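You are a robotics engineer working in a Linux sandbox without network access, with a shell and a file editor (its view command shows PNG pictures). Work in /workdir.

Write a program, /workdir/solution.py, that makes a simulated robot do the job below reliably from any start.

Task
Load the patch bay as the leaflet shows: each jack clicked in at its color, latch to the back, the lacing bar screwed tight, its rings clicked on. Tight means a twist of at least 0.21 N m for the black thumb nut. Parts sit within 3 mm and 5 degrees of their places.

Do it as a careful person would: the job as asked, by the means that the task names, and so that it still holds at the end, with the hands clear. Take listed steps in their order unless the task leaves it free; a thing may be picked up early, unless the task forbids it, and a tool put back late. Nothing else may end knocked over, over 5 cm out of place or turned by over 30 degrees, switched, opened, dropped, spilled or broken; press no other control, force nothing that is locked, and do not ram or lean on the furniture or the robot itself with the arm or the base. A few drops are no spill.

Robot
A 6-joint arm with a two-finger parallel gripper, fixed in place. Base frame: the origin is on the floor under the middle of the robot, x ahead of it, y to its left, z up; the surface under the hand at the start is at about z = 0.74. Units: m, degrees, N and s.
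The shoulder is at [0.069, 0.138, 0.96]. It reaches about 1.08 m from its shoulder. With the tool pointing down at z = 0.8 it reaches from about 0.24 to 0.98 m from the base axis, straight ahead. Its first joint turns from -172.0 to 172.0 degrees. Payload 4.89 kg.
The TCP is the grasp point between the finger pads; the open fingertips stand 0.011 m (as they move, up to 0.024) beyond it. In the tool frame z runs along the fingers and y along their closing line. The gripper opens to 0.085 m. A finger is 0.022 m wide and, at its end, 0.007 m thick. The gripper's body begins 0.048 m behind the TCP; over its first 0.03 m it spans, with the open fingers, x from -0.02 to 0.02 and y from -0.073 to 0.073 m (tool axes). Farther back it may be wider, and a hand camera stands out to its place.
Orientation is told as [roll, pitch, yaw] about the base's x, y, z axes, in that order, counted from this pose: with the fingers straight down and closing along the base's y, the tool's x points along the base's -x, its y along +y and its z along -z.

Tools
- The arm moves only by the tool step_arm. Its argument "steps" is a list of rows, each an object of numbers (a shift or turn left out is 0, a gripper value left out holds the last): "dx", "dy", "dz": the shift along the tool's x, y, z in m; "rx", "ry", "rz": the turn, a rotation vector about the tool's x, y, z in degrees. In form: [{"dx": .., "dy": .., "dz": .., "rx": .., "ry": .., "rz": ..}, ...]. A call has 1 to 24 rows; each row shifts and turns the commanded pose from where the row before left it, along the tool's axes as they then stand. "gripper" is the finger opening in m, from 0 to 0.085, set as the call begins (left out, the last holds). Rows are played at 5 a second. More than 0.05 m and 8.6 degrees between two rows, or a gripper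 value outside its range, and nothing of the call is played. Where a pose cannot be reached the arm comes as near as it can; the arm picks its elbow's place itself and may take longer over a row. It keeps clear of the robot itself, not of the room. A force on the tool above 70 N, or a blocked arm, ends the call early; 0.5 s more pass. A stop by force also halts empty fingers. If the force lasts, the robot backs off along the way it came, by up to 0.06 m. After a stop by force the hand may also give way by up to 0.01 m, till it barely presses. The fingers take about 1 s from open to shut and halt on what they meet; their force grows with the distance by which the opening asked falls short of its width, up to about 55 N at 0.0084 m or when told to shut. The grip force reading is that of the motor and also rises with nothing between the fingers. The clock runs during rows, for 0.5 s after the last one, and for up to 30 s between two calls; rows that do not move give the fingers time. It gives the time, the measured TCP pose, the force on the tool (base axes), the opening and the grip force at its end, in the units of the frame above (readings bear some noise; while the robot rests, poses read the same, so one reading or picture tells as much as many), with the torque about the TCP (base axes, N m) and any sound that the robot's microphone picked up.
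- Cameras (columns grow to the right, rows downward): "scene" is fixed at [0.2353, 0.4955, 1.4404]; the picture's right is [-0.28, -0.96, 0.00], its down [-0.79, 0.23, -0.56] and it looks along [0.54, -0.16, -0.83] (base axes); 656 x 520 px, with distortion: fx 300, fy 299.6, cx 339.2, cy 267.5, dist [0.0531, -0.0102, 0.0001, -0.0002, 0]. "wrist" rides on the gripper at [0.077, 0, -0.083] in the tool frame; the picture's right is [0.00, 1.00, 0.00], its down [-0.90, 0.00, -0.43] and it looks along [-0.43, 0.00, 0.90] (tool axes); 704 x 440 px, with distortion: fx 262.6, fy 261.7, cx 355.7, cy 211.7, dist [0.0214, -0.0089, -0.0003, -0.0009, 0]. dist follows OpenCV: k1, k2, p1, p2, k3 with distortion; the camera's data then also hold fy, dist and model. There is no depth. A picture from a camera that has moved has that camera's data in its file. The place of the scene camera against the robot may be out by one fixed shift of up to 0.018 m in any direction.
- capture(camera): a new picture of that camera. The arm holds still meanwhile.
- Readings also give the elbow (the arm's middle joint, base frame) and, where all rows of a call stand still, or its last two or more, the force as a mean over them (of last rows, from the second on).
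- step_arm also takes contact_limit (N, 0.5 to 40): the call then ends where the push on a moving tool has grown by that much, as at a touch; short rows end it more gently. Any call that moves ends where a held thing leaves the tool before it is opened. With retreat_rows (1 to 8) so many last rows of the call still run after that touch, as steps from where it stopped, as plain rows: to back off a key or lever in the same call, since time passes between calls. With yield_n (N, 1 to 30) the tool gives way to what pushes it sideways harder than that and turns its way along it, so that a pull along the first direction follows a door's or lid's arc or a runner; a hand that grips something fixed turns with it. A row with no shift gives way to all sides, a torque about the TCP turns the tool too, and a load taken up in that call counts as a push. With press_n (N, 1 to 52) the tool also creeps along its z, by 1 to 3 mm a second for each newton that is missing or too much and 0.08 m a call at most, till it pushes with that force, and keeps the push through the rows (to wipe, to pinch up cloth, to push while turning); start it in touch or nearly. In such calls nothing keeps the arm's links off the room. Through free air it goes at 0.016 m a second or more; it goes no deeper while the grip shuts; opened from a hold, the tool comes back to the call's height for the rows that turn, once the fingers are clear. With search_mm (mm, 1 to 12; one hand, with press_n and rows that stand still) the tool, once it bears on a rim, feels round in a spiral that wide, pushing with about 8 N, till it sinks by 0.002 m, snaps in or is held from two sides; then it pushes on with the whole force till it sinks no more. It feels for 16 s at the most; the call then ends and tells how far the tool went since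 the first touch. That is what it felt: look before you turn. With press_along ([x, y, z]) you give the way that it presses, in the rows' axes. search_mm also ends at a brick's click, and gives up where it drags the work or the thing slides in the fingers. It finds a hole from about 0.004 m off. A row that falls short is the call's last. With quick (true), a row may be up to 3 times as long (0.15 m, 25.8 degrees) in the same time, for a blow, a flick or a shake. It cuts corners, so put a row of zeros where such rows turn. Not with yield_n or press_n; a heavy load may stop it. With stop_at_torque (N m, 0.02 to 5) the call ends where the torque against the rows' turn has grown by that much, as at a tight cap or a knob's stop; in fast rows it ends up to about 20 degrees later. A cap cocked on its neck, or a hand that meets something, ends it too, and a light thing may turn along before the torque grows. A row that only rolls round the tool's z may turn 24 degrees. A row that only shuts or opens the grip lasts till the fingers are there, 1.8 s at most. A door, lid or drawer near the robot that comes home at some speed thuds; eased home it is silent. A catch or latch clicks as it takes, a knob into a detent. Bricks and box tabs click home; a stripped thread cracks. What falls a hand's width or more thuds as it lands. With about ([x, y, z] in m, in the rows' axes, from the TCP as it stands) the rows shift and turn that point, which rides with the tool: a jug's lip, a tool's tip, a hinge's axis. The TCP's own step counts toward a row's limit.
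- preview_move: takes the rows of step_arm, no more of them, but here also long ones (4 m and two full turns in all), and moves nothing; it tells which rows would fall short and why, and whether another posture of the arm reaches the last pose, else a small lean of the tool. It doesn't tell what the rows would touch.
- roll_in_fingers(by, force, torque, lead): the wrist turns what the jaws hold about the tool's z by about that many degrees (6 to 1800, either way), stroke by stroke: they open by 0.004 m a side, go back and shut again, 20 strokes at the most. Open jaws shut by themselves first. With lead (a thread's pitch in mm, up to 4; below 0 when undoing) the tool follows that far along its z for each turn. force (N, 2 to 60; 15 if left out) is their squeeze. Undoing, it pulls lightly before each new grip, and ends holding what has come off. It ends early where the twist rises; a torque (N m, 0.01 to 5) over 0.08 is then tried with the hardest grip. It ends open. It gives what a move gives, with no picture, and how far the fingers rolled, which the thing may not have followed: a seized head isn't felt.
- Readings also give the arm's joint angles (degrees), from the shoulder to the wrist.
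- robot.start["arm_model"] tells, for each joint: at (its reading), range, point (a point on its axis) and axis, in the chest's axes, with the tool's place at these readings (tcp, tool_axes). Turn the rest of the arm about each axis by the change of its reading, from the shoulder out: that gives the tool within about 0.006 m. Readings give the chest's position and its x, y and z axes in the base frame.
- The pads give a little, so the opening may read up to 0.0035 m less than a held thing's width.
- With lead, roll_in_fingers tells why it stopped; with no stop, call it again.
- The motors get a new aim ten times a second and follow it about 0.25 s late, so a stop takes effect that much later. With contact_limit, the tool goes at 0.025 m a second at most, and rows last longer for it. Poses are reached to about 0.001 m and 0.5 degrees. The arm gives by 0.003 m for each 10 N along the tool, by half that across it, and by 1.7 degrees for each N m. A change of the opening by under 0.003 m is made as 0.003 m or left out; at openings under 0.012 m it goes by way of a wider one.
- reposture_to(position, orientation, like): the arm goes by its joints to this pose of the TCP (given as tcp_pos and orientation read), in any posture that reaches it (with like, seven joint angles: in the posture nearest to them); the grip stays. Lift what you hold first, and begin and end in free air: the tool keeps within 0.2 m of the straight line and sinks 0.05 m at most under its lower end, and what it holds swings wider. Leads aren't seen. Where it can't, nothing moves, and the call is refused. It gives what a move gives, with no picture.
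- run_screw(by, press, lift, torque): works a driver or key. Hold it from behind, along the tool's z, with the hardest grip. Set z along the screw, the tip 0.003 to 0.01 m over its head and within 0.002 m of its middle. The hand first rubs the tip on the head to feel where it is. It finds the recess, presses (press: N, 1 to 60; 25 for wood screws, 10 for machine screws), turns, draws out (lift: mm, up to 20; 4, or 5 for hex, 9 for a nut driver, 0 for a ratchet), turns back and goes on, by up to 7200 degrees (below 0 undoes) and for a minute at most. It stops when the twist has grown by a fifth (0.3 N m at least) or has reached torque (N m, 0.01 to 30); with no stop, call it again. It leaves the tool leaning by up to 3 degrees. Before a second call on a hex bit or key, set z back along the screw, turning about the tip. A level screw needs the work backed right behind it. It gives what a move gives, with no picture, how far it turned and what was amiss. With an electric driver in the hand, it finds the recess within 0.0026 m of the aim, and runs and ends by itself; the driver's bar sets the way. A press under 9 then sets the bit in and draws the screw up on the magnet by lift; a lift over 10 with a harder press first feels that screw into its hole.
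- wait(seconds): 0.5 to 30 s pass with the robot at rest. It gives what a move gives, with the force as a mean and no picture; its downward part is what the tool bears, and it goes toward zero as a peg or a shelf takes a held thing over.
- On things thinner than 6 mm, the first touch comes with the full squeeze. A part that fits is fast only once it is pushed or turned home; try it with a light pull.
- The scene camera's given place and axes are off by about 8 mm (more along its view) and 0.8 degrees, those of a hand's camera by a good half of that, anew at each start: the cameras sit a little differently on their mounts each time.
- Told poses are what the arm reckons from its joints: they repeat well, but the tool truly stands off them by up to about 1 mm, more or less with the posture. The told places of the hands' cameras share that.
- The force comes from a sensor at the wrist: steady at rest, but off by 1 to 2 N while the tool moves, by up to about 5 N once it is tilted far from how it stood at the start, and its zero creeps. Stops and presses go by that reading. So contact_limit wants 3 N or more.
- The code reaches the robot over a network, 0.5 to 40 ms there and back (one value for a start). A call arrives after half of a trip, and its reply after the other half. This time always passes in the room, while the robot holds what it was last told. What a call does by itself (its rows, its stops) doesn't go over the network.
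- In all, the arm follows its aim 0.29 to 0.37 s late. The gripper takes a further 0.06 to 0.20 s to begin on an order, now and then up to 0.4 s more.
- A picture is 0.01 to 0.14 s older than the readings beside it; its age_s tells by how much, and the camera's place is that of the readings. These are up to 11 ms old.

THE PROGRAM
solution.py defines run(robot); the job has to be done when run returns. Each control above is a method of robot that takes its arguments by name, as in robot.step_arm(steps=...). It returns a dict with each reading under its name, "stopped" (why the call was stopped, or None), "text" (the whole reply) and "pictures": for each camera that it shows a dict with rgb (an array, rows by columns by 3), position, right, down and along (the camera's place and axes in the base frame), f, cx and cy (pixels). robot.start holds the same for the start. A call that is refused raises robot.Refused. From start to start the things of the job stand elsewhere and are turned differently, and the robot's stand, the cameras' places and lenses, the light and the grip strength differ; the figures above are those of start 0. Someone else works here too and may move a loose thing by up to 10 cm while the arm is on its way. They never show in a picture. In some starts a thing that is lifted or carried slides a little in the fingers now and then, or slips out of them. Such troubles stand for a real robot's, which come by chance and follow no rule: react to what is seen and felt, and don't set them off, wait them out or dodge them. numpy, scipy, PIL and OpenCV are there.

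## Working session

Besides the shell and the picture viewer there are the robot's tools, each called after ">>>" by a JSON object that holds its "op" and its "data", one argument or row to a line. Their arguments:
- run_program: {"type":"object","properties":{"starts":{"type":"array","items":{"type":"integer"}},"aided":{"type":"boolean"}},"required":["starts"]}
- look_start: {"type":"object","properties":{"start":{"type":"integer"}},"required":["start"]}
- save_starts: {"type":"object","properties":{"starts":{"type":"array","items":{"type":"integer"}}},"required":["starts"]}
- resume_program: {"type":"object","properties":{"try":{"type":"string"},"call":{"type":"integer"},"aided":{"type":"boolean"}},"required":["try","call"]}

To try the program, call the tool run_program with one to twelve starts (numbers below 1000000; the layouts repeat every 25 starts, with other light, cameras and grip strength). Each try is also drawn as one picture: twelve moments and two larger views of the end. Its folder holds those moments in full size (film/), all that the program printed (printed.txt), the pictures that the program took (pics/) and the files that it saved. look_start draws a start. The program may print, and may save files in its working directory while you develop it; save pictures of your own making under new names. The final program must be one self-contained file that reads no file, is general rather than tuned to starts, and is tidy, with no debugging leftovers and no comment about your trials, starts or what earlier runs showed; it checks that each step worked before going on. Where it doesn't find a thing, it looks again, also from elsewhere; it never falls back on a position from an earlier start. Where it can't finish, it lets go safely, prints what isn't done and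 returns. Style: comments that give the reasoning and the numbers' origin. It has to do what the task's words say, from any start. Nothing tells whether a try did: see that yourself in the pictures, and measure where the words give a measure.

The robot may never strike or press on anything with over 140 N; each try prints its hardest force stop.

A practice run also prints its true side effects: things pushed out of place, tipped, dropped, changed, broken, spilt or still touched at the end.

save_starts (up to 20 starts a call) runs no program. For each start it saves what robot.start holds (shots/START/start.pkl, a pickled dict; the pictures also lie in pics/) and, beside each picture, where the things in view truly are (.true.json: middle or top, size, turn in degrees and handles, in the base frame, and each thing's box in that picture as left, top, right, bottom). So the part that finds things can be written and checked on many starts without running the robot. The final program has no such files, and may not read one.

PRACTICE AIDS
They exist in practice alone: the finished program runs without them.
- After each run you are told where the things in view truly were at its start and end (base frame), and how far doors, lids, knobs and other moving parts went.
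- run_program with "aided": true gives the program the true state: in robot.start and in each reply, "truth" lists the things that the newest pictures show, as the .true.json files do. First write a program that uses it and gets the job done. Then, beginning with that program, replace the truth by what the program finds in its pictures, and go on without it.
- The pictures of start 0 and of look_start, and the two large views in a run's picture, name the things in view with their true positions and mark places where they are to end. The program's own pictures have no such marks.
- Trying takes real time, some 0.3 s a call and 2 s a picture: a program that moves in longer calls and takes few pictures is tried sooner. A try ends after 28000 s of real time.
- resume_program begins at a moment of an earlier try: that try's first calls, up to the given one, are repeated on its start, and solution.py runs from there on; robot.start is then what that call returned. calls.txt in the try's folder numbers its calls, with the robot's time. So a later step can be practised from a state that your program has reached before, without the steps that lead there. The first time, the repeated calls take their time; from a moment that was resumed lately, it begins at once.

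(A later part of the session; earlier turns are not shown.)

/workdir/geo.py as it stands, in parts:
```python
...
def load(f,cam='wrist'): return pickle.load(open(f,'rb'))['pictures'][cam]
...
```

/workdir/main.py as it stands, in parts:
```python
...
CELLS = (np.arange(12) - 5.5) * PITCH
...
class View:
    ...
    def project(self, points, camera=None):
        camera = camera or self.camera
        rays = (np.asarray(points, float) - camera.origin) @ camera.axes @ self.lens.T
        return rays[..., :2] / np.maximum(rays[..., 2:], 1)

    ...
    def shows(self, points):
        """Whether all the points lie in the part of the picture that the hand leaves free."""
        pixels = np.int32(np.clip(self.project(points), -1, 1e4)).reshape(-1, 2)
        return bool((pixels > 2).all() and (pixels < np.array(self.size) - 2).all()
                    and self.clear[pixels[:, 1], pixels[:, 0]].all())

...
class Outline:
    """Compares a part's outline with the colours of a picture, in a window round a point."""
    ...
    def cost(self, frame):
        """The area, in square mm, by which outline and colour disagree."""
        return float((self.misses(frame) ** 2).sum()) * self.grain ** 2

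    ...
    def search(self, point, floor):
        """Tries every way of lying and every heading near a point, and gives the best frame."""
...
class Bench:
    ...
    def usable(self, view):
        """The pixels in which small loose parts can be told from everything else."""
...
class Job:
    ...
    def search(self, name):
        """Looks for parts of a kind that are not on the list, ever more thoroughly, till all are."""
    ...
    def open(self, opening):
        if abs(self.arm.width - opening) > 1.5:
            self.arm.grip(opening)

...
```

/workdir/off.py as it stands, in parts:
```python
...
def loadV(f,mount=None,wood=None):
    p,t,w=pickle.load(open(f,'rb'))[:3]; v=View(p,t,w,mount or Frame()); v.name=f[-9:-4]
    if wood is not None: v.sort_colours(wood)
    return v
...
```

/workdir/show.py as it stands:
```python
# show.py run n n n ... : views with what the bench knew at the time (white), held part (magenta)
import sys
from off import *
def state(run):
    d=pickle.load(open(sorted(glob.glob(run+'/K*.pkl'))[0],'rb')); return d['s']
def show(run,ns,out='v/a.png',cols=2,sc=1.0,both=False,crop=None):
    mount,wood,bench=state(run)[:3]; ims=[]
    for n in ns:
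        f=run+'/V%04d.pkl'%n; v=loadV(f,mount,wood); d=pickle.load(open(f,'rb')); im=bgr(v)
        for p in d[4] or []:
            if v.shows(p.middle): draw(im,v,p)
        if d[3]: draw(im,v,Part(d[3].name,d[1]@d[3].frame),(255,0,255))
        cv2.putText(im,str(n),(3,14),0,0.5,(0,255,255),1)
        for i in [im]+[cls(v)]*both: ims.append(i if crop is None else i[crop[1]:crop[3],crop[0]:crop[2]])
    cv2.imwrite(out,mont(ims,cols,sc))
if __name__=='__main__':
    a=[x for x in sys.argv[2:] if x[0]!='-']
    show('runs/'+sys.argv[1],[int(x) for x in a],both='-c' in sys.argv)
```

>>> {"op": "run_program", "data": {
  "starts": [1,2,3,4,5,6,9,10,11,12]
}}

```text
start 1: the program ran to its end; ended at 1475 s after 658 calls; force stops 0; side effects: none; picture: runs/023_start1/film.png
truly, at the start (base frame, m): lacing bar middle [0.716, 0.426, 0.748], turned -52.0 degrees; bar spacer middle [0.529, 0.621, 0.761], turned -165.0 degrees; bar spacer middle [0.634, 0.11, 0.761], turned -120.0 degrees; blue network jack middle [0.613, 0.185, 0.748], turned -169.0 degrees; blue network jack middle [0.399, 0.47, 0.748], turned -173.0 degrees; yellow network jack middle [0.435, 0.305, 0.748], turned -44.0 degrees; blue network jack middle [0.478, 0.381, 0.748], turned 161.0 degrees; cream coax coupler middle [0.663, 0.012, 0.748], turned -81.0 degrees; red network jack middle [0.626, 0.052, 0.748], turned 31.0 degrees; green network jack middle [0.558, 0.223, 0.748], turned -177.0 degrees; blue network jack middle [0.362, 0.37, 0.748], turned 72.0 degrees; yellow network jack middle [0.479, 0.501, 0.748], turned -108.0 degrees; cream coax coupler middle [0.449, 0.572, 0.748], turned -149.0 degrees; red network jack middle [0.855, -0.033, 0.748], turned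 147.0 degrees; green network jack middle [0.695, 0.106, 0.748], turned -12.0 degrees; black thumb nut middle [0.482, 0.188, 0.749], turned -139.0 degrees
truly, at the end (base frame, m): lacing bar middle [0.68, 0.327, 0.822], turned -45.0 degrees; bar spacer middle [0.562, 0.445, 0.793], turned -134.0 degrees; blue network jack middle [0.576, 0.409, 0.788], turned -45.0 degrees; blue network jack middle [0.627, 0.358, 0.788], turned -45.0 degrees; yellow network jack middle [0.61, 0.375, 0.788], turned -46.0 degrees; blue network jack middle [0.593, 0.392, 0.788], turned -45.0 degrees; cream coax coupler middle [0.644, 0.341, 0.79], turned -45.0 degrees; red network jack middle [0.661, 0.324, 0.788], turned -45.0 degrees; green network jack middle [0.763, 0.223, 0.788], turned -45.0 degrees; blue network jack middle [0.695, 0.291, 0.788], turned -45.0 degrees; yellow network jack middle [0.712, 0.274, 0.788], turned -45.0 degrees; cream coax coupler middle [0.729, 0.257, 0.79], turned -45.0 degrees; red network jack middle [0.746, 0.24, 0.788], turned -45.0 degrees; green network jack middle [0.678, 0.308, 0.788], turned -45.0 degrees; black thumb nut middle [0.561, 0.446, 0.835], turned -141.0 degrees; black thumb nut middle [0.799, 0.208, 0.835], turned -27.0 degrees
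done 658 1520

start 2: the program did not end by itself; ended at 62 s after 42 calls; force stops 0; side effects: none; picture: runs/023_start2/film.png
truly, at the start (base frame, m): lacing bar middle [0.309, 0.764, 0.748], turned 139.0 degrees; bar spacer middle [0.137, 0.972, 0.761], turned -158.0 degrees; bar spacer middle [0.388, 0.449, 0.761], turned -171.0 degrees; blue network jack middle [0.126, 0.488, 0.748], turned -138.0 degrees; blue network jack middle [-0.005, 0.77, 0.748], turned 166.0 degrees; yellow network jack middle [-0.065, 0.694, 0.748], turned -120.0 degrees; blue network jack middle [0.155, 0.586, 0.748], turned 57.0 degrees; cream coax coupler middle [0.302, 0.338, 0.748], turned 89.0 degrees; red network jack middle [0.333, 0.404, 0.757], turned -46.0 degrees; green network jack middle [0.227, 0.466, 0.748], turned -50.0 degrees; blue network jack middle [-0.087, 0.745, 0.757], turned -57.0 degrees; yellow network jack middle [0.108, 0.627, 0.748], turned 14.0 degrees; cream coax coupler middle [0.095, 0.522, 0.748], turned -151.0 degrees; red network jack middle [0.376, 0.395, 0.748], turned -141.0 degrees; green network jack middle [0.174, 0.434, 0.748], turned 114.0 degrees; black thumb nut middle [-0.068, 0.802, 0.749], turned -58.0 degrees
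truly, at the end (base frame, m): lacing bar middle [0.309, 0.764, 0.748], turned 139.0 degrees; bar spacer middle [0.137, 0.972, 0.761], turned -158.0 degrees; bar spacer middle [0.388, 0.449, 0.761], turned -171.0 degrees; blue network jack middle [0.126, 0.488, 0.748], turned -138.0 degrees; blue network jack middle [-0.005, 0.77, 0.748], turned 166.0 degrees; yellow network jack middle [-0.065, 0.694, 0.748], turned -120.0 degrees; blue network jack middle [0.155, 0.586, 0.748], turned 57.0 degrees; cream coax coupler middle [0.302, 0.338, 0.748], turned 89.0 degrees; red network jack middle [0.333, 0.404, 0.757], turned -46.0 degrees; green network jack middle [0.227, 0.466, 0.748], turned -50.0 degrees; blue network jack middle [-0.087, 0.745, 0.757], turned -57.0 degrees; yellow network jack middle [0.108, 0.627, 0.748], turned 14.0 degrees; cream coax coupler middle [0.095, 0.522, 0.748], turned -151.0 degrees; red network jack middle [0.376, 0.395, 0.748], turned -141.0 degrees; green network jack middle [0.174, 0.434, 0.748], turned 114.0 degrees; black thumb nut middle [-0.068, 0.802, 0.749], turned -58.0 degrees

start 3: the program ran to its end; ended at 1374 s after 655 calls; force stops 0; side effects: none; picture: runs/023_start3/film.png
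truly, at the start (base frame, m): lacing bar middle [0.749, 0.344, 0.748], turned 89.0 degrees; bar spacer middle [0.723, 0.745, 0.761], turned -166.0 degrees; bar spacer middle [0.471, 0.019, 0.761], turned 103.0 degrees; blue network jack middle [0.547, 0.239, 0.748], turned 57.0 degrees; blue network jack middle [0.495, 0.589, 0.748], turned 156.0 degrees; yellow network jack middle [0.482, 0.436, 0.748], turned -74.0 degrees; blue network jack middle [0.532, 0.294, 0.748], turned 78.0 degrees; cream coax coupler middle [0.455, 0.18, 0.748], turned -145.0 degrees; red network jack middle [0.442, 0.092, 0.748], turned 83.0 degrees; green network jack middle [0.566, 0.128, 0.748], turned 146.0 degrees; blue network jack middle [0.437, 0.546, 0.748], turned -97.0 degrees; yellow network jack middle [0.548, 0.414, 0.748], turned -120.0 degrees; cream coax coupler middle [0.418, 0.294, 0.748], turned 38.0 degrees; red network jack middle [0.524, -0.074, 0.748], turned 136.0 degrees; green network jack middle [0.507, 0.107, 0.748], turned 50.0 degrees; black thumb nut middle [0.474, 0.33, 0.749], turned -16.0 degrees
truly, at the end (base frame, m): lacing bar middle [0.663, 0.3, 0.822], turned 90.0 degrees; bar spacer middle [0.663, 0.132, 0.793], turned -157.0 degrees; blue network jack middle [0.647, 0.36, 0.788], turned -90.0 degrees; blue network jack middle [0.647, 0.408, 0.788], turned -90.0 degrees; yellow network jack middle [0.647, 0.24, 0.788], turned -90.0 degrees; blue network jack middle [0.647, 0.432, 0.788], turned -90.0 degrees; cream coax coupler middle [0.647, 0.336, 0.79], turned -90.0 degrees; red network jack middle [0.647, 0.312, 0.789], turned -90.0 degrees; green network jack middle [0.647, 0.288, 0.788], turned -90.0 degrees; blue network jack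 middle [0.647, 0.264, 0.788], turned -90.0 degrees; yellow network jack middle [0.647, 0.384, 0.788], turned -90.0 degrees; cream coax coupler middle [0.647, 0.216, 0.79], turned -90.0 degrees; red network jack middle [0.647, 0.192, 0.788], turned -90.0 degrees; green network jack middle [0.647, 0.168, 0.788], turned -90.0 degrees; black thumb nut middle [0.662, 0.468, 0.835], turned 59.0 degrees; black thumb nut middle [0.662, 0.132, 0.835], turned 73.0 degrees
[614] ring: the move ended early (stopped in row 5: the held thing left the tool; the commanded pose is now the measured one)
done 655 1476

start 4: the program ran to its end; ended at 1274 s after 605 calls; force stops 0; side effects: none; picture: runs/023_start4/film.png
truly, at the start (base frame, m): lacing bar middle [0.794, 0.191, 0.748], turned -89.0 degrees; bar spacer middle [0.729, 0.606, 0.761], turned 16.0 degrees; bar spacer middle [0.734, -0.062, 0.761], turned -74.0 degrees; blue network jack middle [0.53, 0.08, 0.748], turned -34.0 degrees; blue network jack middle [0.677, 0.514, 0.748], turned -40.0 degrees; yellow network jack middle [0.493, 0.346, 0.748], turned -30.0 degrees; blue network jack middle [0.56, 0.385, 0.748], turned -111.0 degrees; cream coax coupler middle [0.577, 0.279, 0.748], turned 28.0 degrees; red network jack middle [0.583, 0.032, 0.748], turned -105.0 degrees; green network jack middle [0.615, 0.214, 0.748], turned 44.0 degrees; blue network jack middle [0.454, 0.543, 0.748], turned -25.0 degrees; yellow network jack middle [0.542, 0.437, 0.757], turned -107.0 degrees; cream coax coupler middle [0.702, 0.742, 0.748], turned -141.0 degrees; red network jack middle [0.541, -0.059, 0.748], turned -41.0 degrees; green network jack middle [0.525, 0.142, 0.748], turned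 121.0 degrees; black thumb nut middle [0.533, 0.629, 0.749], turned 55.0 degrees
truly, at the end (base frame, m): lacing bar middle [0.712, 0.25, 0.822], turned -90.0 degrees; bar spacer middle [0.712, 0.082, 0.793], turned 17.0 degrees; bar spacer middle [0.713, 0.418, 0.793], turned -73.0 degrees; blue network jack middle [0.697, 0.214, 0.788], turned -90.0 degrees; blue network jack middle [0.697, 0.358, 0.788], turned -90.0 degrees; yellow network jack middle [0.697, 0.334, 0.788], turned -90.0 degrees; blue network jack middle [0.697, 0.382, 0.788], turned -91.0 degrees; cream coax coupler middle [0.697, 0.286, 0.79], turned -90.0 degrees; red network jack middle [0.697, 0.262, 0.788], turned -90.0 degrees; green network jack middle [0.697, 0.238, 0.788], turned -90.0 degrees; blue network jack middle [0.697, 0.31, 0.788], turned -90.0 degrees; yellow network jack middle [0.697, 0.19, 0.788], turned -90.0 degrees; cream coax coupler middle [0.697, 0.166, 0.79], turned -90.0 degrees; red network jack middle [0.697, 0.142, 0.788], turned -89.0 degrees; green network jack middle [0.697, 0.118, 0.788], turned -90.0 degrees; black thumb nut middle [0.712, 0.082, 0.835], turned 160.0 degrees
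[265] red: the grip on the red part is 0.0 mm, not 22.7
done 605 1378

start 5: the program ran to its end; ended at 1427 s after 649 calls; force stops 0; side effects: none; picture: runs/023_start5/film.png
truly, at the start (base frame, m): lacing bar middle [0.402, 0.713, 0.748], turned -44.0 degrees; bar spacer middle [0.275, 0.505, 0.761], turned 159.0 degrees; bar spacer middle [0.587, 0.478, 0.761], turned -42.0 degrees; blue network jack middle [0.33, 0.479, 0.748], turned -55.0 degrees; blue network jack middle [0.17, 0.684, 0.748], turned 51.0 degrees; yellow network jack middle [0.107, 0.626, 0.748], turned -16.0 degrees; blue network jack middle [0.231, 0.606, 0.748], turned -134.0 degrees; cream coax coupler middle [0.157, 0.53, 0.748], turned -128.0 degrees; red network jack middle [0.531, 0.398, 0.748], turned 139.0 degrees; green network jack middle [0.381, 0.498, 0.748], turned -23.0 degrees; blue network jack middle [0.051, 0.663, 0.748], turned 15.0 degrees; yellow network jack middle [0.126, 0.711, 0.748], turned 21.0 degrees; cream coax coupler middle [0.273, 0.579, 0.748], turned -93.0 degrees; red network jack middle [0.434, 0.358, 0.748], turned -75.0 degrees; green network jack middle [0.257, 0.439, 0.748], turned -30.0 degrees; black thumb nut middle [-0.025, 0.746, 0.749], turned 153.0 degrees
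truly, at the end (base frame, m): lacing bar middle [0.362, 0.645, 0.822], turned -45.0 degrees; bar spacer middle [0.243, 0.764, 0.793], turned -27.0 degrees; blue network jack middle [0.377, 0.609, 0.788], turned -45.0 degrees; blue network jack middle [0.275, 0.71, 0.788], turned -45.0 degrees; yellow network jack middle [0.292, 0.693, 0.788], turned -45.0 degrees; blue network jack middle [0.258, 0.727, 0.788], turned -45.0 degrees; cream coax coupler middle [0.411, 0.575, 0.79], turned -45.0 degrees; red network jack middle [0.343, 0.643, 0.788], turned -44.0 degrees; green network jack middle [0.36, 0.626, 0.788], turned -45.0 degrees; blue network jack middle [0.309, 0.676, 0.788], turned -45.0 degrees; yellow network jack middle [0.394, 0.592, 0.788], turned -45.0 degrees; cream coax coupler middle [0.326, 0.66, 0.79], turned -45.0 degrees; red network jack middle [0.428, 0.558, 0.788], turned -46.0 degrees; green network jack middle [0.445, 0.541, 0.788], turned -45.0 degrees; black thumb nut middle [0.481, 0.526, 0.835], turned -53.0 degrees; black thumb nut middle [0.243, 0.764, 0.835], turned -67.0 degrees
[143] blue: the move ended early (stopped in row 9: the held thing left the tool; the commanded pose is now the measured one)
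[323] red: the move ended early (stopped in row 22: the held thing left the tool; the commanded pose is now the measured one)
[610] ring: the grip on the ring part is 0.0 mm, not 44.0
done 649 1493

start 6: the program ran to its end; ended at 1532 s after 731 calls; force stops 0; side effects: none; picture: runs/023_start6/film.png
truly, at the start (base frame, m): lacing bar middle [0.367, 0.795, 0.748], turned -58.0 degrees; bar spacer middle [0.172, 0.919, 0.761], turned -33.0 degrees; bar spacer middle [0.548, 0.315, 0.761], turned -24.0 degrees; blue network jack middle [0.093, 0.567, 0.748], turned -23.0 degrees; blue network jack middle [0.04, 0.852, 0.748], turned -98.0 degrees; yellow network jack middle [0.12, 0.703, 0.748], turned 132.0 degrees; blue network jack middle [0.055, 0.723, 0.748], turned -156.0 degrees; cream coax coupler middle [0.182, 0.537, 0.748], turned -39.0 degrees; red network jack middle [0.191, 0.474, 0.748], turned -124.0 degrees; green network jack middle [0.23, 0.604, 0.748], turned -101.0 degrees; blue network jack middle [0.004, 0.671, 0.757], turned -28.0 degrees; yellow network jack middle [0.1, 0.773, 0.757], turned -62.0 degrees; cream coax coupler middle [-0.008, 0.946, 0.748], turned -98.0 degrees; red network jack middle [0.338, 0.338, 0.748], turned 108.0 degrees; green network jack middle [0.458, 0.487, 0.748], turned 143.0 degrees; black thumb nut middle [-0.163, 0.901, 0.749], turned -66.0 degrees
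truly, at the end (base frame, m): lacing bar middle [0.291, 0.716, 0.822], turned -45.0 degrees; blue network jack middle [0.306, 0.679, 0.788], turned -46.0 degrees; blue network jack middle [0.204, 0.781, 0.788], turned -45.0 degrees; yellow network jack middle [0.221, 0.764, 0.788], turned -46.0 degrees; blue network jack middle [0.187, 0.798, 0.788], turned -44.0 degrees; cream coax coupler middle [0.255, 0.73, 0.79], turned -44.0 degrees; red network jack middle [0.272, 0.713, 0.788], turned -46.0 degrees; green network jack middle [0.289, 0.696, 0.788], turned -45.0 degrees; blue network jack middle [0.238, 0.747, 0.788], turned -45.0 degrees; yellow network jack middle [0.323, 0.662, 0.788], turned -45.0 degrees; cream coax coupler middle [0.34, 0.645, 0.79], turned -45.0 degrees; red network jack middle [0.357, 0.628, 0.788], turned -45.0 degrees; green network jack middle [0.374, 0.612, 0.788], turned -45.0 degrees; black thumb nut middle [0.41, 0.597, 0.835], turned 126.0 degrees; cable ring middle [0.291, 0.716, 0.84], turned 135.0 degrees; cable ring middle [0.22, 0.786, 0.84], turned 135.0 degrees
[178] blue: the part did not click in
[416] green: the part did not click in
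[435] green: the part did not click in
done 731 1623

start 9: the program did not end by itself; ended at 62 s after 42 calls; force stops 0; side effects: none; picture: runs/023_start9/film.png
truly, at the start (base frame, m): lacing bar middle [0.364, 0.702, 0.748], turned -39.0 degrees; bar spacer middle [0.01, 0.855, 0.761], turned -29.0 degrees; bar spacer middle [0.393, 0.377, 0.761], turned -71.0 degrees; blue network jack middle [0.289, 0.413, 0.748], turned 137.0 degrees; blue network jack middle [0.112, 0.676, 0.748], turned 121.0 degrees; yellow network jack middle [-0.014, 0.613, 0.748], turned 109.0 degrees; blue network jack middle [0.166, 0.524, 0.748], turned -104.0 degrees; cream coax coupler middle [0.537, 0.348, 0.748], turned 34.0 degrees; red network jack middle [0.141, 0.459, 0.748], turned -147.0 degrees; green network jack middle [0.246, 0.556, 0.748], turned -29.0 degrees; blue network jack middle [0.022, 0.668, 0.748], turned 152.0 degrees; yellow network jack middle [0.053, 0.618, 0.757], turned -48.0 degrees; cream coax coupler middle [0.08, 0.566, 0.748], turned -69.0 degrees; red network jack middle [0.37, 0.312, 0.748], turned 34.0 degrees; green network jack middle [0.289, 0.492, 0.748], turned -10.0 degrees; black thumb nut middle [-0.042, 0.807, 0.749], turned -145.0 degrees
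truly, at the end (base frame, m): lacing bar middle [0.364, 0.702, 0.748], turned -39.0 degrees; bar spacer middle [0.01, 0.855, 0.761], turned -29.0 degrees; blue network jack middle [0.112, 0.676, 0.748], turned 121.0 degrees; yellow network jack middle [-0.014, 0.613, 0.748], turned 109.0 degrees; blue network jack middle [0.166, 0.524, 0.748], turned -104.0 degrees; cream coax coupler middle [0.537, 0.348, 0.748], turned 34.0 degrees; red network jack middle [0.141, 0.459, 0.748], turned -147.0 degrees; green network jack middle [0.246, 0.556, 0.748], turned -29.0 degrees; blue network jack middle [0.022, 0.668, 0.748], turned 152.0 degrees; yellow network jack middle [0.053, 0.618, 0.757], turned -48.0 degrees; cream coax coupler middle [0.08, 0.566, 0.748], turned -69.0 degrees; green network jack middle [0.289, 0.492, 0.748], turned -10.0 degrees; black thumb nut middle [-0.042, 0.807, 0.749], turned -145.0 degrees; black thumb nut middle [0.571, 0.624, 0.749], turned 52.0 degrees; cable ring middle [0.174, 0.906, 0.752], turned -166.0 degrees; cable ring middle [0.449, 0.417, 0.752], turned -134.0 degrees

start 10: the program ran to its end; ended at 388 s after 202 calls; force stops 0; side effects: none; picture: runs/023_start10/film.png
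truly, at the start (base frame, m): lacing bar middle [0.891, 0.299, 0.748], turned -96.0 degrees; bar spacer middle [0.699, 0.361, 0.761], turned -79.0 degrees; bar spacer middle [0.567, 0.009, 0.761], turned 24.0 degrees; blue network jack middle [0.584, 0.171, 0.748], turned -10.0 degrees; blue network jack middle [0.676, 0.627, 0.748], turned 159.0 degrees; yellow network jack middle [0.584, 0.497, 0.757], turned -119.0 degrees; blue network jack middle [0.699, 0.451, 0.748], turned 74.0 degrees; cream coax coupler middle [0.949, 0.202, 0.748], turned -97.0 degrees; red network jack middle [0.605, 0.063, 0.748], turned 120.0 degrees; green network jack middle [0.68, 0.302, 0.748], turned -41.0 degrees; blue network jack middle [0.591, 0.631, 0.748], turned -160.0 degrees; yellow network jack middle [0.666, 0.532, 0.748], turned 76.0 degrees; cream coax coupler middle [0.899, 0.553, 0.748], turned -7.0 degrees; red network jack middle [0.655, 0.028, 0.748], turned -66.0 degrees; green network jack middle [0.601, 0.235, 0.748], turned 152.0 degrees; black thumb nut middle [0.629, 0.435, 0.749], turned -13.0 degrees
truly, at the end (base frame, m): lacing bar middle [0.891, 0.299, 0.748], turned -96.0 degrees; bar spacer middle [0.699, 0.361, 0.761], turned -79.0 degrees; bar spacer middle [0.567, 0.009, 0.761], turned 24.0 degrees; blue network jack middle [0.682, 0.192, 0.751], turned -175.0 degrees; blue network jack middle [0.797, 0.458, 0.788], turned -90.0 degrees; yellow network jack middle [0.584, 0.497, 0.757], turned -119.0 degrees; blue network jack middle [0.797, 0.482, 0.788], turned -90.0 degrees; cream coax coupler middle [0.949, 0.202, 0.748], turned -97.0 degrees; green network jack middle [0.68, 0.302, 0.748], turned -41.0 degrees; blue network jack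 middle [0.797, 0.41, 0.788], turned -90.0 degrees; yellow network jack middle [0.666, 0.532, 0.748], turned 76.0 degrees; cream coax coupler middle [0.899, 0.553, 0.748], turned -7.0 degrees; green network jack middle [0.601, 0.235, 0.748], turned 152.0 degrees; black thumb nut middle [0.629, 0.435, 0.749], turned -13.0 degrees; cable ring middle [0.818, 0.646, 0.752], turned 31.0 degrees; cable ring middle [0.817, -0.001, 0.752], turned 16.0 degrees
[151] blue: the move ended early (stopped in row 9: the held thing left the tool; the commanded pose is now the measured one)
[174] blue: the grip on the blue part is 16.8 mm, not 22.7
[181] blue: the grip on the blue part is 16.8 mm, not 22.7
[188] blue: the grip on the blue part is 16.8 mm, not 22.7
[195] blue: the grip on the blue part is 17.2 mm, not 22.7
[202] blue: the grip on the blue part is 17.2 mm, not 22.7
Traceback (most recent call last):
  File "/workdir/devrun.py", line 48, in run
    job.install(*step)
    ~~~~~~~~~~~^^^^^^^
  File "/workdir/main.py", line 1548, in install
    raise Missing(f"the {name} part would not go in")
main.Missing: the blue part would not go in

start 11: the program ran to its end; ended at 1378 s after 622 calls; force stops 0; side effects: none; picture: runs/023_start11/film.png
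truly, at the start (base frame, m): lacing bar middle [0.855, 0.442, 0.748], turned -83.0 degrees; bar spacer middle [0.675, 0.594, 0.761], turned -93.0 degrees; bar spacer middle [0.801, 0.058, 0.761], turned -122.0 degrees; blue network jack middle [0.647, 0.249, 0.748], turned 141.0 degrees; blue network jack middle [0.525, 0.606, 0.748], turned 96.0 degrees; yellow network jack middle [0.571, 0.526, 0.748], turned 122.0 degrees; blue network jack middle [0.545, 0.437, 0.748], turned -95.0 degrees; cream coax coupler middle [0.638, 0.018, 0.748], turned 28.0 degrees; red network jack middle [0.547, 0.229, 0.748], turned 0.0 degrees; green network jack middle [0.542, 0.279, 0.748], turned 92.0 degrees; blue network jack middle [0.642, 0.653, 0.748], turned 108.0 degrees; yellow network jack middle [0.648, 0.479, 0.748], turned 176.0 degrees; cream coax coupler middle [0.637, 0.307, 0.748], turned 110.0 degrees; red network jack middle [0.67, 0.081, 0.748], turned -121.0 degrees; green network jack middle [0.659, 0.189, 0.748], turned 68.0 degrees; black thumb nut middle [0.603, 0.779, 0.749], turned -115.0 degrees
truly, at the end (base frame, m): lacing bar middle [0.762, 0.351, 0.822], turned -90.0 degrees; bar spacer middle [0.762, 0.182, 0.793], turned -94.0 degrees; bar spacer middle [0.762, 0.518, 0.793], turned -122.0 degrees; blue network jack middle [0.747, 0.482, 0.788], turned -90.0 degrees; blue network jack middle [0.747, 0.314, 0.788], turned -90.0 degrees; yellow network jack middle [0.747, 0.29, 0.788], turned -90.0 degrees; blue network jack middle [0.747, 0.41, 0.788], turned -90.0 degrees; cream coax coupler middle [0.747, 0.266, 0.79], turned -90.0 degrees; red network jack middle [0.747, 0.242, 0.788], turned -90.0 degrees; green network jack middle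 [0.747, 0.218, 0.788], turned -90.0 degrees; blue network jack middle [0.747, 0.458, 0.788], turned -90.0 degrees; yellow network jack middle [0.747, 0.434, 0.788], turned -90.0 degrees; cream coax coupler middle [0.747, 0.386, 0.79], turned -89.0 degrees; red network jack middle [0.747, 0.362, 0.788], turned -90.0 degrees; green network jack middle [0.747, 0.338, 0.788], turned -90.0 degrees; black thumb nut middle [0.762, 0.182, 0.835], turned 92.0 degrees
done 622 1461

start 12: the program ran to its end; ended at 1407 s after 673 calls; force stops 0; side effects: none; picture: runs/023_start12/film.png
truly, at the start (base frame, m): lacing bar middle [0.404, 0.77, 0.748], turned 148.0 degrees; bar spacer middle [0.014, 0.728, 0.761], turned 134.0 degrees; bar spacer middle [0.648, 0.376, 0.761], turned -139.0 degrees; blue network jack middle [0.198, 0.595, 0.748], turned 97.0 degrees; blue network jack middle [0.095, 0.764, 0.748], turned 132.0 degrees; yellow network jack middle [0.107, 0.589, 0.748], turned 73.0 degrees; blue network jack middle [0.145, 0.682, 0.748], turned 126.0 degrees; cream coax coupler middle [0.442, 0.462, 0.748], turned -139.0 degrees; red network jack middle [0.387, 0.41, 0.748], turned -78.0 degrees; green network jack middle [0.294, 0.576, 0.748], turned 114.0 degrees; blue network jack middle [-0.034, 0.716, 0.748], turned 102.0 degrees; yellow network jack middle [-0.012, 0.779, 0.748], turned -101.0 degrees; cream coax coupler middle [0.054, 0.857, 0.748], turned -60.0 degrees; red network jack middle [0.488, 0.386, 0.748], turned 167.0 degrees; green network jack middle [0.272, 0.511, 0.748], turned -177.0 degrees; black thumb nut middle [0.222, 0.648, 0.749], turned 51.0 degrees
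truly, at the end (base frame, m): lacing bar middle [0.291, 0.716, 0.822], turned 135.0 degrees; bar spacer middle [0.41, 0.597, 0.793], turned 148.0 degrees; blue network jack middle [0.238, 0.747, 0.788], turned -45.0 degrees; blue network jack middle [0.204, 0.781, 0.788], turned -45.0 degrees; yellow network jack middle [0.221, 0.764, 0.788], turned -45.0 degrees; blue network jack middle [0.187, 0.798, 0.788], turned -45.0 degrees; cream coax coupler middle [0.255, 0.73, 0.79], turned -45.0 degrees; red network jack middle [0.272, 0.713, 0.788], turned -46.0 degrees; green network jack middle [0.289, 0.696, 0.788], turned -45.0 degrees; blue network jack middle [0.306, 0.679, 0.788], turned -44.0 degrees; yellow network jack middle [0.323, 0.662, 0.788], turned -45.0 degrees; cream coax coupler middle [0.34, 0.645, 0.79], turned -45.0 degrees; red network jack middle [0.357, 0.628, 0.788], turned -45.0 degrees; green network jack middle [0.374, 0.612, 0.788], turned -45.0 degrees; black thumb nut middle [0.172, 0.834, 0.835], turned 77.0 degrees; black thumb nut middle [0.41, 0.597, 0.835], turned 169.0 degrees
[141] blue: the part did not click in
[422] bar: the grip on the bar part is 0.0 mm, not 15.0
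done 673 1489
```

```bash
cd /workdir; free -m; nproc; cat /sys/fs/cgroup/memory.max /sys/fs/cgroup/memory.events 2>/dev/null; cat runs/023_start2/printed.txt | tail -5; tail -3 runs/023_start2/log.txt; ls runs/023_start2 | tr '\n' ' '; grep -h bearings runs/023*/log.txt; grep -h '== step 0' runs/023*/log.txt; df -h /workdir | tail -1; du -sh runs
```

```text
               total        used        free      shared  buff/cache   available
Mem:            3984         303        3737          13         134        3681
Swap:              0           0           0
2
   #37 step_arm 15 {} t=57.2 [0.2674, 0.6025, 0.9131] [0.0, -0.1, 135.0] F=[0.7, -0.2, -0.6] w=0.0852  
   #39 step_arm 7 {} t=59.4 [0.1407, 0.7479, 0.8957] [0.2, 20.1, 124.8] F=[-0.4, -0.1, 0.5] w=0.0852  
   #41 step_arm 8 {} t=61.7 [0.2268, 0.6623, 0.9222] [0.3, -0.1, 85.1] F=[0.1, 0.3, 0.1] w=0.0852  
V0002.pkl V0004.pkl V0006.pkl V0008.pkl V0010.pkl V0012.pkl V0014.pkl V0016.pkl V0018.pkl V0020.pkl V0022.pkl V0024.pkl V0026.pkl V0028.pkl V0030.pkl V0032.pkl V0034.pkl V0036.pkl V0038.pkl V0040.pkl V0042.pkl calls.txt film film.png log.txt pics printed.txt solution.py [42] bearings [645.  292.  740.8] -44.94 [ 3.2 -0.3  3.4] bbybcrgbycrg {'cream': 1, 'spacer': 1}
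[38] bearings [762.4 349.8 740.3] -90.08 [ 2.4  2.7 -0.9] bbybcrgbycrg {}
[40] bearings [711.5 350.  740.6] -90.05 [ 2.6 -2.8  4.2] bbybcrgbycrg {}
[44] bearings [255.9 680.  740.1] -45.03 [-3.8  0.9 -6.6] bbybcrgbycrg {}
[42] bearings [612.2 300.3 741.2] -89.96 [-0.1  2.6 -3.8] bbybcrgbycrg {}
[42] bearings [661.3 249.5 740.1] -90.08 [ 3.  -4.   0.8] bbybcrgbycrg {}
[42] bearings [326.5 610.4 740.3] -45.01 [ 2.4  1.  -3.6] bbybcrgbycrg {'blue': 1}
[42] bearings [255.2 680.6 741.1] -44.97 [ 0.2  0.4 -0.5] bbybcrgbycrg {}
[42] == step 0 blue t 76.0 real 227
[38] == step 0 blue t 54.1 real 195
[40] == step 0 blue t 60.1 real 206
[44] == step 0 blue t 75.0 real 226
[42] == step 0 blue t 63.6 real 223
[42] == step 0 blue t 62.9 real 228
[42] == step 0 blue t 66.0 real 232
[42] == step 0 blue t 75.3 real 232
/dev/vda        252G  4.2G   78G   6% /
2.7G	runs
```

```bash
cd /workdir; for s in 3 4 5 6 10 12; do echo "--- $s"; grep -v '   #' runs/023_start$s/log.txt | grep -B4 -A4 '!!' | cut -c1-100 | grep -v hover | awk '{printf "%s | ", $0; if (NR%3==0) print ""}'; echo; done | head -120
```

```text
--- 3
[603] press 38 False 2.0 | [604] press 50 True -0.3 | [607] == step 19 ring t 1276.4 real 1373 | 
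[613] pick ring shift [704.5 646.6 765.5  17.7   0. ] 46 width 33.9 [-0.5  0.  -0.7] | [614] !! ring: the move ended early (stopped in row 5: the held thing left the tool; the commanded p | [620] search ring 0 | 
[626] pick ring shift [ 689.7  628.3  766.4 -133.2    0. ] 36 width 23.5 [-0.2  0.   0.1] | [628] put [639.3 570.1 766.4 -54.6   0. ] -0.1 | [635] pick ring stand [629.1 585.6 767.4 -54.5 -45. ] 36 width 23.5 [-0.1 -0.   0.3] | 

--- 4
[254] touch 8.5 [83.6 34.3 74. ] | [255] search True 0.1 [84.4 35.3 65.6] stopped in row 3: it sank and bears again, or is held from tw | [258] == step 8 red t 520.2 real 615 | 
[264] pick red stand [587.3  48.  766.4  72.4  45. ] 35 width 0.0 [0.2 0.  0.1] | [265] !! red: the grip on the red part is 0.0 mm, not 22.7 | [275] pick red stand [526.3  61.3 766.4  61.4  45. ] 35 width 22.8 [ 0.1 -0.  -0.1] | 
[278] put [513.2  65.7 773.6 -63.8 -45. ] -0.5 | [285] pick red fit [520.9  49.1 774.4 -63.8   0. ] 35 width 22.8 [-0.4 -0.   0. ] | [287] grip red [48, 116] 0.88 0.4 | 

--- 5
[125] == step 3 blue t 260.1 real 389 | [131] pick blue shift [331.1 478.3 765.5 122.9   0. ] 35 width 22.7 [ 0.4  0.  -0. ] | [134] put [324.7 470.4 765.5 -39.6   0. ] -0.0 | 
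[141] pick blue stand [338.6 459.5 766.5 -39.3  45. ] 35 width 22.7 [-0.2  0.  -0.4] | [143] !! blue: the move ended early (stopped in row 9: the held thing left the tool; the commanded p | [157] search blue 0 | 
[163] pick blue stand [342.4 415.6 766.6 109.  -45. ] 29 width 16.8 [ 0.3 -0.   0.1] | [165] put [330.8 463.6 775.6 138.3  38. ] 0.4 | [173] pick blue fit [340.  456.  774.5  43.2   0. ] 35 width 23.2 [ 0.3  0.  -0. ] | 
-- | [311] touch 8.9 [-11.7  33.8  74.5] | [312] search True 0.4 [-10.4  34.3  66. ] stopped in row 3: it sank and bears again, or is held from | 
[315] == step 9 red t 662.0 real 729 | [322] pick red stand [430.  374.7 766.5 101.7  45. ] 35 width 22.7 [ 0.2  0.  -0. ] | [323] !! red: the move ended early (stopped in row 22: the held thing left the tool; the commanded p | 
[328] search red 0 | [333] pick red stand [519.  354.8 766.6 144.3 -45. ] 29 width 16.8 [ 0.1  0.  -0.1] | [335] put [513.3 362.9 775.6 147.5  38. ] 1.8 | 
[343] pick red fit [523.7 357.  774.5  51.9   0. ] 35 width 22.7 [-0.1  0.   0.7] | -- | [599] search False 2.7 [ -0.8  49.6 111.4] stopped in row 3: it sank and bears again, or is held fro | 
[600] press 38 True 1.5 | [603] == step 19 ring t 1336.2 real 1407 | [609] pick ring shift [  0.4 914.6 763.3  -0.5   0. ] 56 width 0.0 [ 0.2 -0.   0.6] | 
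[610] !! ring: the grip on the ring part is 0.0 mm, not 44.0 | [620] pick ring shift [ 45.5 860.9 763.3 -31.9   0. ] 56 width 43.5 [ 0.1  0.  -0.4] | [622] put [ 72.  808.5 763.3  79.2   0. ] -0.1 | 
[630] pick ring stand [ 65.  810.6 765.8 169.6  45. ] 46 width 33.9 [ 0.1 -0.   0.1] | [632] put [ 76.4 795.7 768.5 109.2 -45. ] 0.7 | 
--- 6
[173] grip blue [24, 98] 0.92 1.0 | [176] touch 8.6 [35.3 34.  73.7] | [177] search False 8.1 [36.2 32.8 73.2] stopped in row 3: it sank and bears again, or is held from t | 
[178] !! blue: the part did not click in | [183] put [283.6 539.2 775.3 -32.5   0.6] -0.0 | [190] pick blue fit [283.2 539.9 775.3 -33.4   0. ] 35 width 23.2 [ 0.2 -0.   0.1] | 
[192] grip blue [40, 102] 0.9 0.0 | -- | [410] grip green [48, 108] 0.87 0.8 | 
[414] touch 9.0 [132.2  34.4  74.4] | [415] search False 8.3 [135.2  33.7  73.7] stopped in row 3: it sank and bears again, or is held fro | [416] !! green: the part did not click in | 
[421] put [255.4 567.2 775.6 -59.    0.5] -0.1 | [428] pick green fit [254.4 568.5 775.3 -59.3   0. ] 35 width 22.9 [ 0.1  0.  -0.2] | [430] grip green [57, 121] 0.85 0.0 | 
[433] touch 8.3 [131.9  34.1  73.3] | [434] search False 8.0 [132.4  32.9  73. ] stopped in row 3: it sank and bears again, or is held fro | [435] !! green: the part did not click in | 
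[440] put [255.4 567.2 775.2 -59.    0.5] -0.1 | [447] pick green fit [254.8 567.4 775.3 -59.4   0. ] 35 width 22.9 [-0.3 -0.   0.5] | [449] grip green [57, 116] 0.85 0.2 | 

--- 10
[139] pick blue stand [567.9 174.4 766.6 167.4  45. ] 35 width 22.8 [-0.3 -0.  -0.3] | [141] put [618.4 142.6 773.8 155.5 -45. ] 0.0 | [148] pick blue fit [602.9 150.2 774.6 155.1   0. ] 35 width 22.8 [-0.1  0.  -0.2] | 
[150] grip blue [47, 105] 0.88 -0.1 | [151] !! blue: the move ended early (stopped in row 9: the held thing left the tool; the commanded p | [156] search blue 0 | 
[162] pick blue shift [721.9 163.1 766.   -4.6 -45. ] 45 width 34.0 [-0.5  0.  -0.1] | [164] put [663.5 187.7 766.    7.  -45. ] -0.4 | [173] pick blue stand [684.1 175.1 766.6 -85.6  45. ] 35 width 16.8 [ 0.2 -0.   0.6] | 
[174] !! blue: the grip on the blue part is 16.8 mm, not 22.7 | [180] pick blue stand [681.9 175.3 766.6 -87.   45. ] 35 width 16.8 [ 0.1  0.  -0.3] | [181] !! blue: the grip on the blue part is 16.8 mm, not 22.7 | 
[187] pick blue stand [683.6 175.8 766.6 -85.7  45. ] 35 width 16.8 [ 0.3 -0.   0.3] | [188] !! blue: the grip on the blue part is 16.8 mm, not 22.7 | [194] pick blue stand [681.9 176.3 766.6 -87.4  45. ] 35 width 17.2 [ 0.1 -0.   0.1] | 
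[195] !! blue: the grip on the blue part is 17.2 mm, not 22.7 | [201] pick blue stand [683.6 176.5 766.6 -85.8  45. ] 35 width 17.2 [-0.1  0.  -0.2] | [202] !! blue: the grip on the blue part is 17.2 mm, not 22.7 | 
Traceback (most recent call last): |   File "/workdir/devrun.py", line 48, in run |     job.install(*step) | 
--- 12
[136] grip blue [18, 91] 0.93 0.8 | [139] touch 8.8 [36.  34.  73.9] | [140] search False 8.0 [36.7 32.4 73.1] stopped in row 3: it sank and bears again, or is held from t | 
[141] !! blue: the part did not click in | [146] put [199.4 566.7 774.2 -53.8   0.4] -0.0 | [153] pick blue fit [199.4 568.3 774.3 -53.2   0. ] 35 width 22.8 [-0.2  0.   0.5] | 
[155] grip blue [40, 97] 0.89 0.9 | -- | [413] touch 0.2 [168.5  50.4  75. ] | 
[415] == step 14 bar t 850.6 real 905 | [421] pick bar fit [404.  769.4 765.5 148.3   0. ] 27 width 0.0 [ 0.2  0.  -0.1] | [422] !! bar: the grip on the bar part is 0.0 mm, not 15.0 | 
[430] search bar 0 | [452] search bar 0 | [458] pick bar fit [384.5 833.3 765.5 148.7   0. ] 27 width 14.8 [-0.  0.  0.] | 
```

```bash
cd /workdir; cat > stats.py <<'E'
import re,sys,glob,numpy as np
from main import CELLS
np.set_printoptions(suppress=True,linewidth=200,precision=2)
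for f in sorted(sum([glob.glob(f'runs/{a}*/log.txt') for a in sys.argv[1:]],[])):
    L=[l for l in open(f) if not l.startswith('   #')]; name=None; R={}
    for l in L:
        w=l.replace('[',' ').replace(']',' ').split()
        if '== step' in l: name=w[4]
        if len(w)>2 and w[1]=='touch': t=[float(x) for x in w[2:6]]; R.setdefault(name if name in('spacer','bar','nut','ring') else 'jack',[]).append(t+[np.nan]*4)
        if len(w)>3 and w[1]=='search' and w[2]=='True': R[name if name=='ring' else 'jack'][-1][4:]=[float(x) for x in w[3:7]]
    if 'jack' not in R: continue
    J=np.array(R['jack']); dx=lambda x:x-CELLS[np.abs(x[:,None]-CELLS).argmin(1)]
    ok=~np.isnan(J[:,4]); d=J[:,0]<3
    print(f[5:-8],'direct',d.sum(),'/',len(J),'touch',np.r_[dx(J[:,1]).mean(),J[:,2].mean()],'seat',np.r_[dx(J[ok,5]).mean(),J[ok,6].mean(),J[ok,4].mean()],'sd',np.r_[dx(J[ok,5]).std(),J[ok,6].std()],
      'others',*[np.array(R.get(k,[[np.nan]]))[:,0] for k in('spacer','bar','nut','ring')])
E
python3 stats.py 022 023; sed -n '/#176/,/#179/p' runs/023_start6/log.txt | cut -c1-330;  sed -n '/#414/,/#416/p' runs/023_start6/log.txt | cut -c1-330; grep -A3 '^ *177\b' runs/023_start6/calls.txt | cut -c1-600
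```

```text
022_start0 direct 5 / 12 touch [ 0.11 34.45] seat [ 0.45 34.89  0.29] sd [0.8  0.15] others [-0.5  0. ] [0.6] [7.4] [nan]
022_start7 direct 1 / 6 touch [-0.08 34.32] seat [ 0.04 34.06  0.02] sd [0.56 0.15] others [nan] [nan] [nan] [nan]
022_start8 direct 4 / 12 touch [-0.07 34.56] seat [ 0.48 35.17  0.23] sd [1.06 0.16] others [0.4 0.1] [-0.1] [7.1 6.8] [2.3 4.7 3. ]
023_start1 direct 7 / 12 touch [ 0.02 34.41] seat [ 0.22 34.57  0.16] sd [0.46 0.32] others [0.1 0.1] [0.3] [9.9 7.3] [8.2 2.3 2.6]
023_start10 direct 0 / 3 touch [-0.37 34.6 ] seat [ 0.53 34.43 -0.27] sd [0.09 0.05] others [nan] [nan] [nan] [nan]
023_start11 direct 4 / 12 touch [-0.22 34.48] seat [ 0.07 35.13  0.26] sd [0.47 0.25] others [-0.   0.2] [0.4] [7.1 9.6] [2.4 8.8 8. ]
023_start12 direct 4 / 13 touch [-0.02 34.48] seat [ 0.37 34.36  0.01] sd [0.5  0.21] others [0.  0.2] [0.3] [6.9 7.4] [2.6 2.  2.5]
023_start3 direct 4 / 12 touch [-0.19 34.39] seat [ 0.08 34.13  0.38] sd [0.69 0.08] others [64.3 -0.1] [0.] [ 7.2 10.7] [2.3 2.5 2.3]
023_start4 direct 3 / 12 touch [ 0.   34.36] seat [-0.53 35.08  0.16] sd [0.54 0.2 ] others [ 0.3 -1. ] [-0.] [7.4 7.4] [8.7 2.3 8.6]
023_start5 direct 2 / 12 touch [ 0.03 34.34] seat [ 0.58 34.26  0.07] sd [0.68 0.12] others [-0.1 -0.1] [0.1] [10.4  7.2] [2.5 2.7 8.8]
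023_start6 direct 4 / 15 touch [ 0.08 34.49] seat [ 0.51 34.96  0.21] sd [0.39 0.15] others [-0.  0.] [0.4] [7.  9.4] [2.6 6.3 2.5]
   #176 step_arm 12 {'contact_limit': 4} t=359.4 [0.3042, 0.6797, 0.8148] [0.1, -0.1, -44.8] F=[-0.2, -0.3, -0.4] w=0.0229 stopped in row 9: the force on the tool changed by as much as was asked; the commanded pose now lies on the row's line, as far along as the tool got 
[176] touch 8.6 [35.3 34.  73.7]
   #177 step_arm 3 {'press_n': 25, 'search_mm': 3} t=365.4 [0.304, 0.6782, 0.8143] [2.3, 0.6, -44.3] F=[-0.1, 0.1, 2.0] w=0.0229 stopped in row 3: it sank and bears again, or is held from two sides; the commanded pose is now the measured one 
[177] search False 8.1 [36.2 32.8 73.2] stopped in row 3: it sank and bears again, or is held from two sides; the commanded pose is now the measured one
   #178 step_arm 5 {'press_n': 2} t=367.1 [0.3041, 0.6782, 0.8143] [2.3, 0.6, -44.3] F=[-0.1, 0.2, 2.2] w=0.0229  
[178] !! blue: the part did not click in
   #179 step_arm 1 {'gripper': 0.0} t=368.0 [0.3041, 0.6782, 0.8143] [2.3, 0.6, -44.3] F=[-0.3, -0.1, 2.2] w=0.0229  
   #414 step_arm 12 {'contact_limit': 4} t=830.4 [0.3731, 0.6115, 0.8155] [-0.1, -0.2, -45.2] F=[0.7, 0.3, 0.0] w=0.0229 stopped in row 8: the force on the tool changed by as much as was asked; the commanded pose now lies on the row's line, as far along as the tool got 
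[414] touch 9.0 [132.2  34.4  74.4]
   #415 step_arm 3 {'press_n': 25, 'search_mm': 3} t=837.7 [0.3747, 0.6089, 0.8148] [0.6, 0.5, -45.3] F=[-0.1, -0.3, 1.4] w=0.0229 stopped in row 3: it sank and bears again, or is held from two sides; the commanded pose is now the measured one 
[415] search False 8.3 [135.2  33.7  73.7] stopped in row 3: it sank and bears again, or is held from two sides; the commanded pose is now the measured one
   #416 step_arm 5 {'press_n': 2} t=839.4 [0.3746, 0.6089, 0.8148] [0.7, 0.5, -45.3] F=[-0.3, 0.0, 2.0] w=0.0229  
177 365.4 s step_arm
178 367.1 s step_arm
179 368.0 s step_arm
180 370.1 s step_arm
```

```bash
cd /workdir; ls runs/023_start10 | grep V01[5-9] | tr '\n' ' '; ls runs/023_start12 | grep V04[1-5] | tr '\n' ' '; python3 - <<'E'
from show import *
fs=sorted(glob.glob('runs/023_start10/V01[5-9]*'))
ns=[int(f[-8:-4]) for f in fs][1:7]
print(ns)
show('runs/023_start10',ns,cols=3,sc=1.6,crop=(230,60,490,300))
E
```

```text
V0150.pkl V0156.pkl V0158.pkl V0170.pkl V0177.pkl V0184.pkl V0191.pkl V0198.pkl V0411.pkl V0417.pkl V0426.pkl V0428.pkl V0430.pkl V0432.pkl V0434.pkl V0436.pkl V0438.pkl V0440.pkl V0442.pkl V0444.pkl V0446.pkl V0448.pkl V0450.pkl V0452.pkl V0454.pkl [156, 158, 170, 177, 184, 191]
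```

View /workdir/v/a.png

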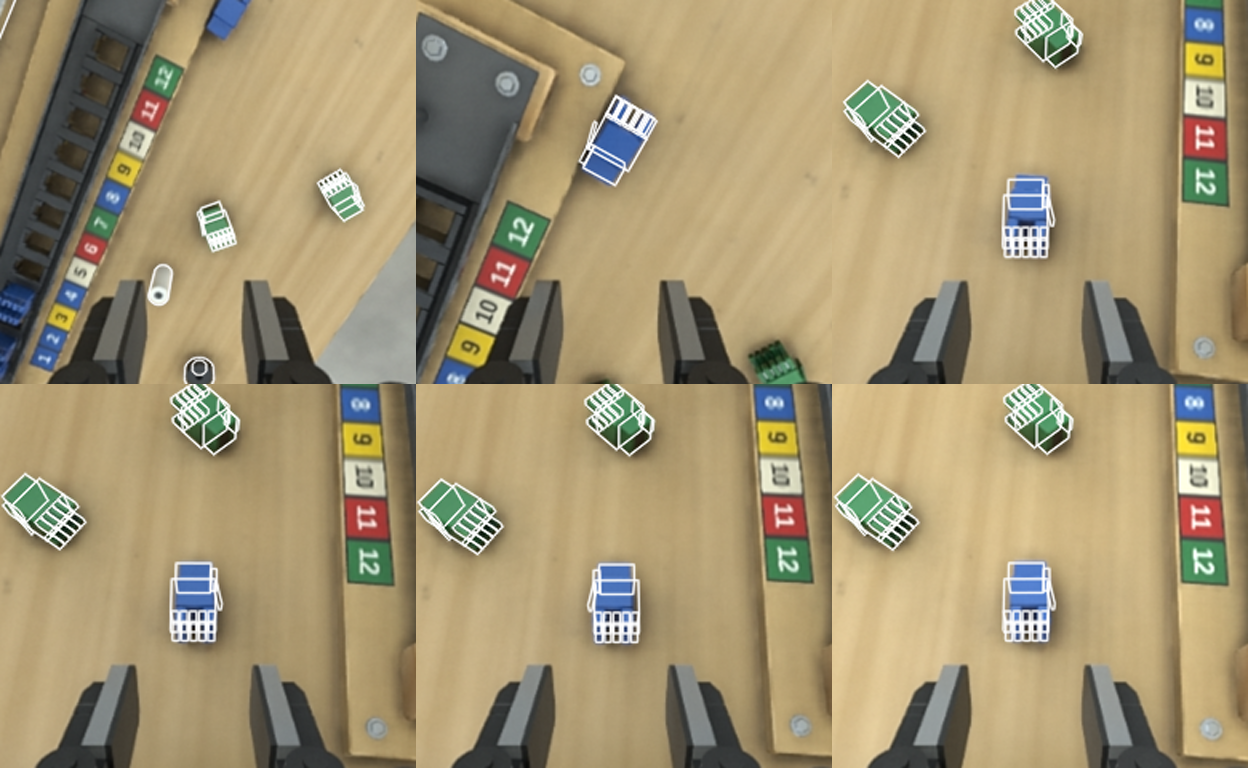

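```bash
cd /workdir; cat > t12.py <<'E'
from show import *
import re
def costs(v,b,p):
    o=Outline(v,p.name,p.middle,b.usable(v)); sh=o.shape; R=sh.rests; u=sh.usual; out=[]
    for r in R:
        sh.rests=[r]; f=o.search(p.middle,b.floor); out.append(o.cost(f))
    sh.rests=R; return np.round(out).astype(int),round(o.grain,2)
for run,ns in (('023_start10',[158,170,177,184]),('023_start5',[159,160,161,330,329]),):
    run='runs/'+run; mount,wood,b=state(run)[:3]
    for n in ns:
        f=run+'/V%04d.pkl'%n
        if not glob.glob(f): continue
        v=loadV(f,mount,wood); L=pickle.load(open(f,'rb'))[4]; b.loose=L
        p=min([p for p in L if v.shows(p.middle)],key=lambda p:np.linalg.norm(v.project(p.middle)-(355,170)))
        print(run,n,p.name,*costs(v,b,p))
print('usual')
for run in ('023_start1','023_start6'):
    run='runs/'+run; mount,wood,b=state(run)[:3]; log=open(run+'/log.txt').read()
    fs=sorted(glob.glob(run+'/V*.pkl'))
    for m in re.finditer(r'\[(\d+)\] pick (blue|red|green|yellow|cream) (stand|fit)',log):
        f=[f for f in fs if int(f[-8:-4])<int(m[1])][-1]
        v=loadV(f,mount,wood); L=pickle.load(open(f,'rb'))[4]; b.loose=L
        p=min([p for p in L if v.shows(p.middle) and p.name==m[2]],key=lambda p:np.linalg.norm(v.project(p.middle)-(355,170)))
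        c,g=costs(v,b,p); print(m[2][0],m[3][0],*c,g,end=' | ')
    print()
E
python3 t12.py
```

```text
runs/023_start10 158 blue [ 67  69 179  59  36 176] 0.71
runs/023_start10 170 blue [ 56  52 127  33  28  72] 0.74
runs/023_start10 177 blue [ 53  52 132  39  33  80] 0.74
runs/023_start10 184 blue [ 54  52 132  38  30  81] 0.74
runs/023_start5 159 blue [ 75  75 146  30  25 137] 0.72
runs/023_start5 330 red [ 78  80 168  27  25 161] 0.72
usual
b s 32 22 153 162 147 141 0.73 | b f 107 104 20 138 141 35 0.7 | b s 37 31 248 193 172 277 0.69 | b f 117 116 15 152 154 35 0.7 | b s 34 27 149 168 153 137 0.72 | b f 103 100 10 141 140 28 0.7 | b s 36 29 149 170 152 139 0.72 | b f 107 102 12 140 141 28 0.7 | y s 76 67 203 198 186 186 0.73 | y f 85 78 21 135 135 35 0.7 | y s 71 67 201 204 188 192 0.72 | y f 105 103 23 152 153 37 0.7 | c s 35 21 412 108 103 0.7 | c f 272 276 140 247 266 0.54 | c s 77 61 447 133 132 0.72 | c f 293 283 122 308 316 0.7 | r s 40 34 200 113 100 211 0.69 | r f 95 94 12 125 124 28 0.7 | r s 36 26 153 154 140 141 0.72 | r f 134 132 45 145 146 55 0.7 | g s 19 12 198 130 123 219 0.69 | g f 97 99 12 123 124 33 0.7 | g s 29 20 136 135 122 123 0.73 | g f 102 96 10 127 127 29 0.7 | 
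b s 24 19 245 140 121 260 0.71 | b f 107 104 14 144 144 33 0.72 | b s 19 17 233 126 108 247 0.7 | b f 116 117 43 131 131 50 0.72 | b f 104 106 13 137 139 31 0.72 | b s 35 27 246 191 172 276 0.71 | b f 109 111 19 144 143 34 0.72 | b f 113 113 25 142 144 35 0.72 | y s 66 57 196 183 176 176 0.74 | y f 97 94 13 139 140 29 0.72 | y f 95 97 15 139 140 34 0.72 | c s 84 66 434 136 137 0.73 | c f 293 281 128 299 308 0.71 | c s 39 24 451 96 104 0.71 | c f 300 307 133 310 328 0.71 | r s 66 57 165 173 161 153 0.74 | r f 97 95 8 133 133 27 0.72 | r s 40 31 210 168 156 226 0.71 | r f 106 112 21 140 141 34 0.72 | g s 48 42 170 154 141 153 0.74 | g f 101 97 9 125 129 29 0.72 | g s 23 16 206 156 141 226 0.71 | g f 116 116 18 138 136 34 0.72 | g f 115 116 19 136 132 36 0.72 | g f 112 114 17 133 135 37 0.72 | 
```

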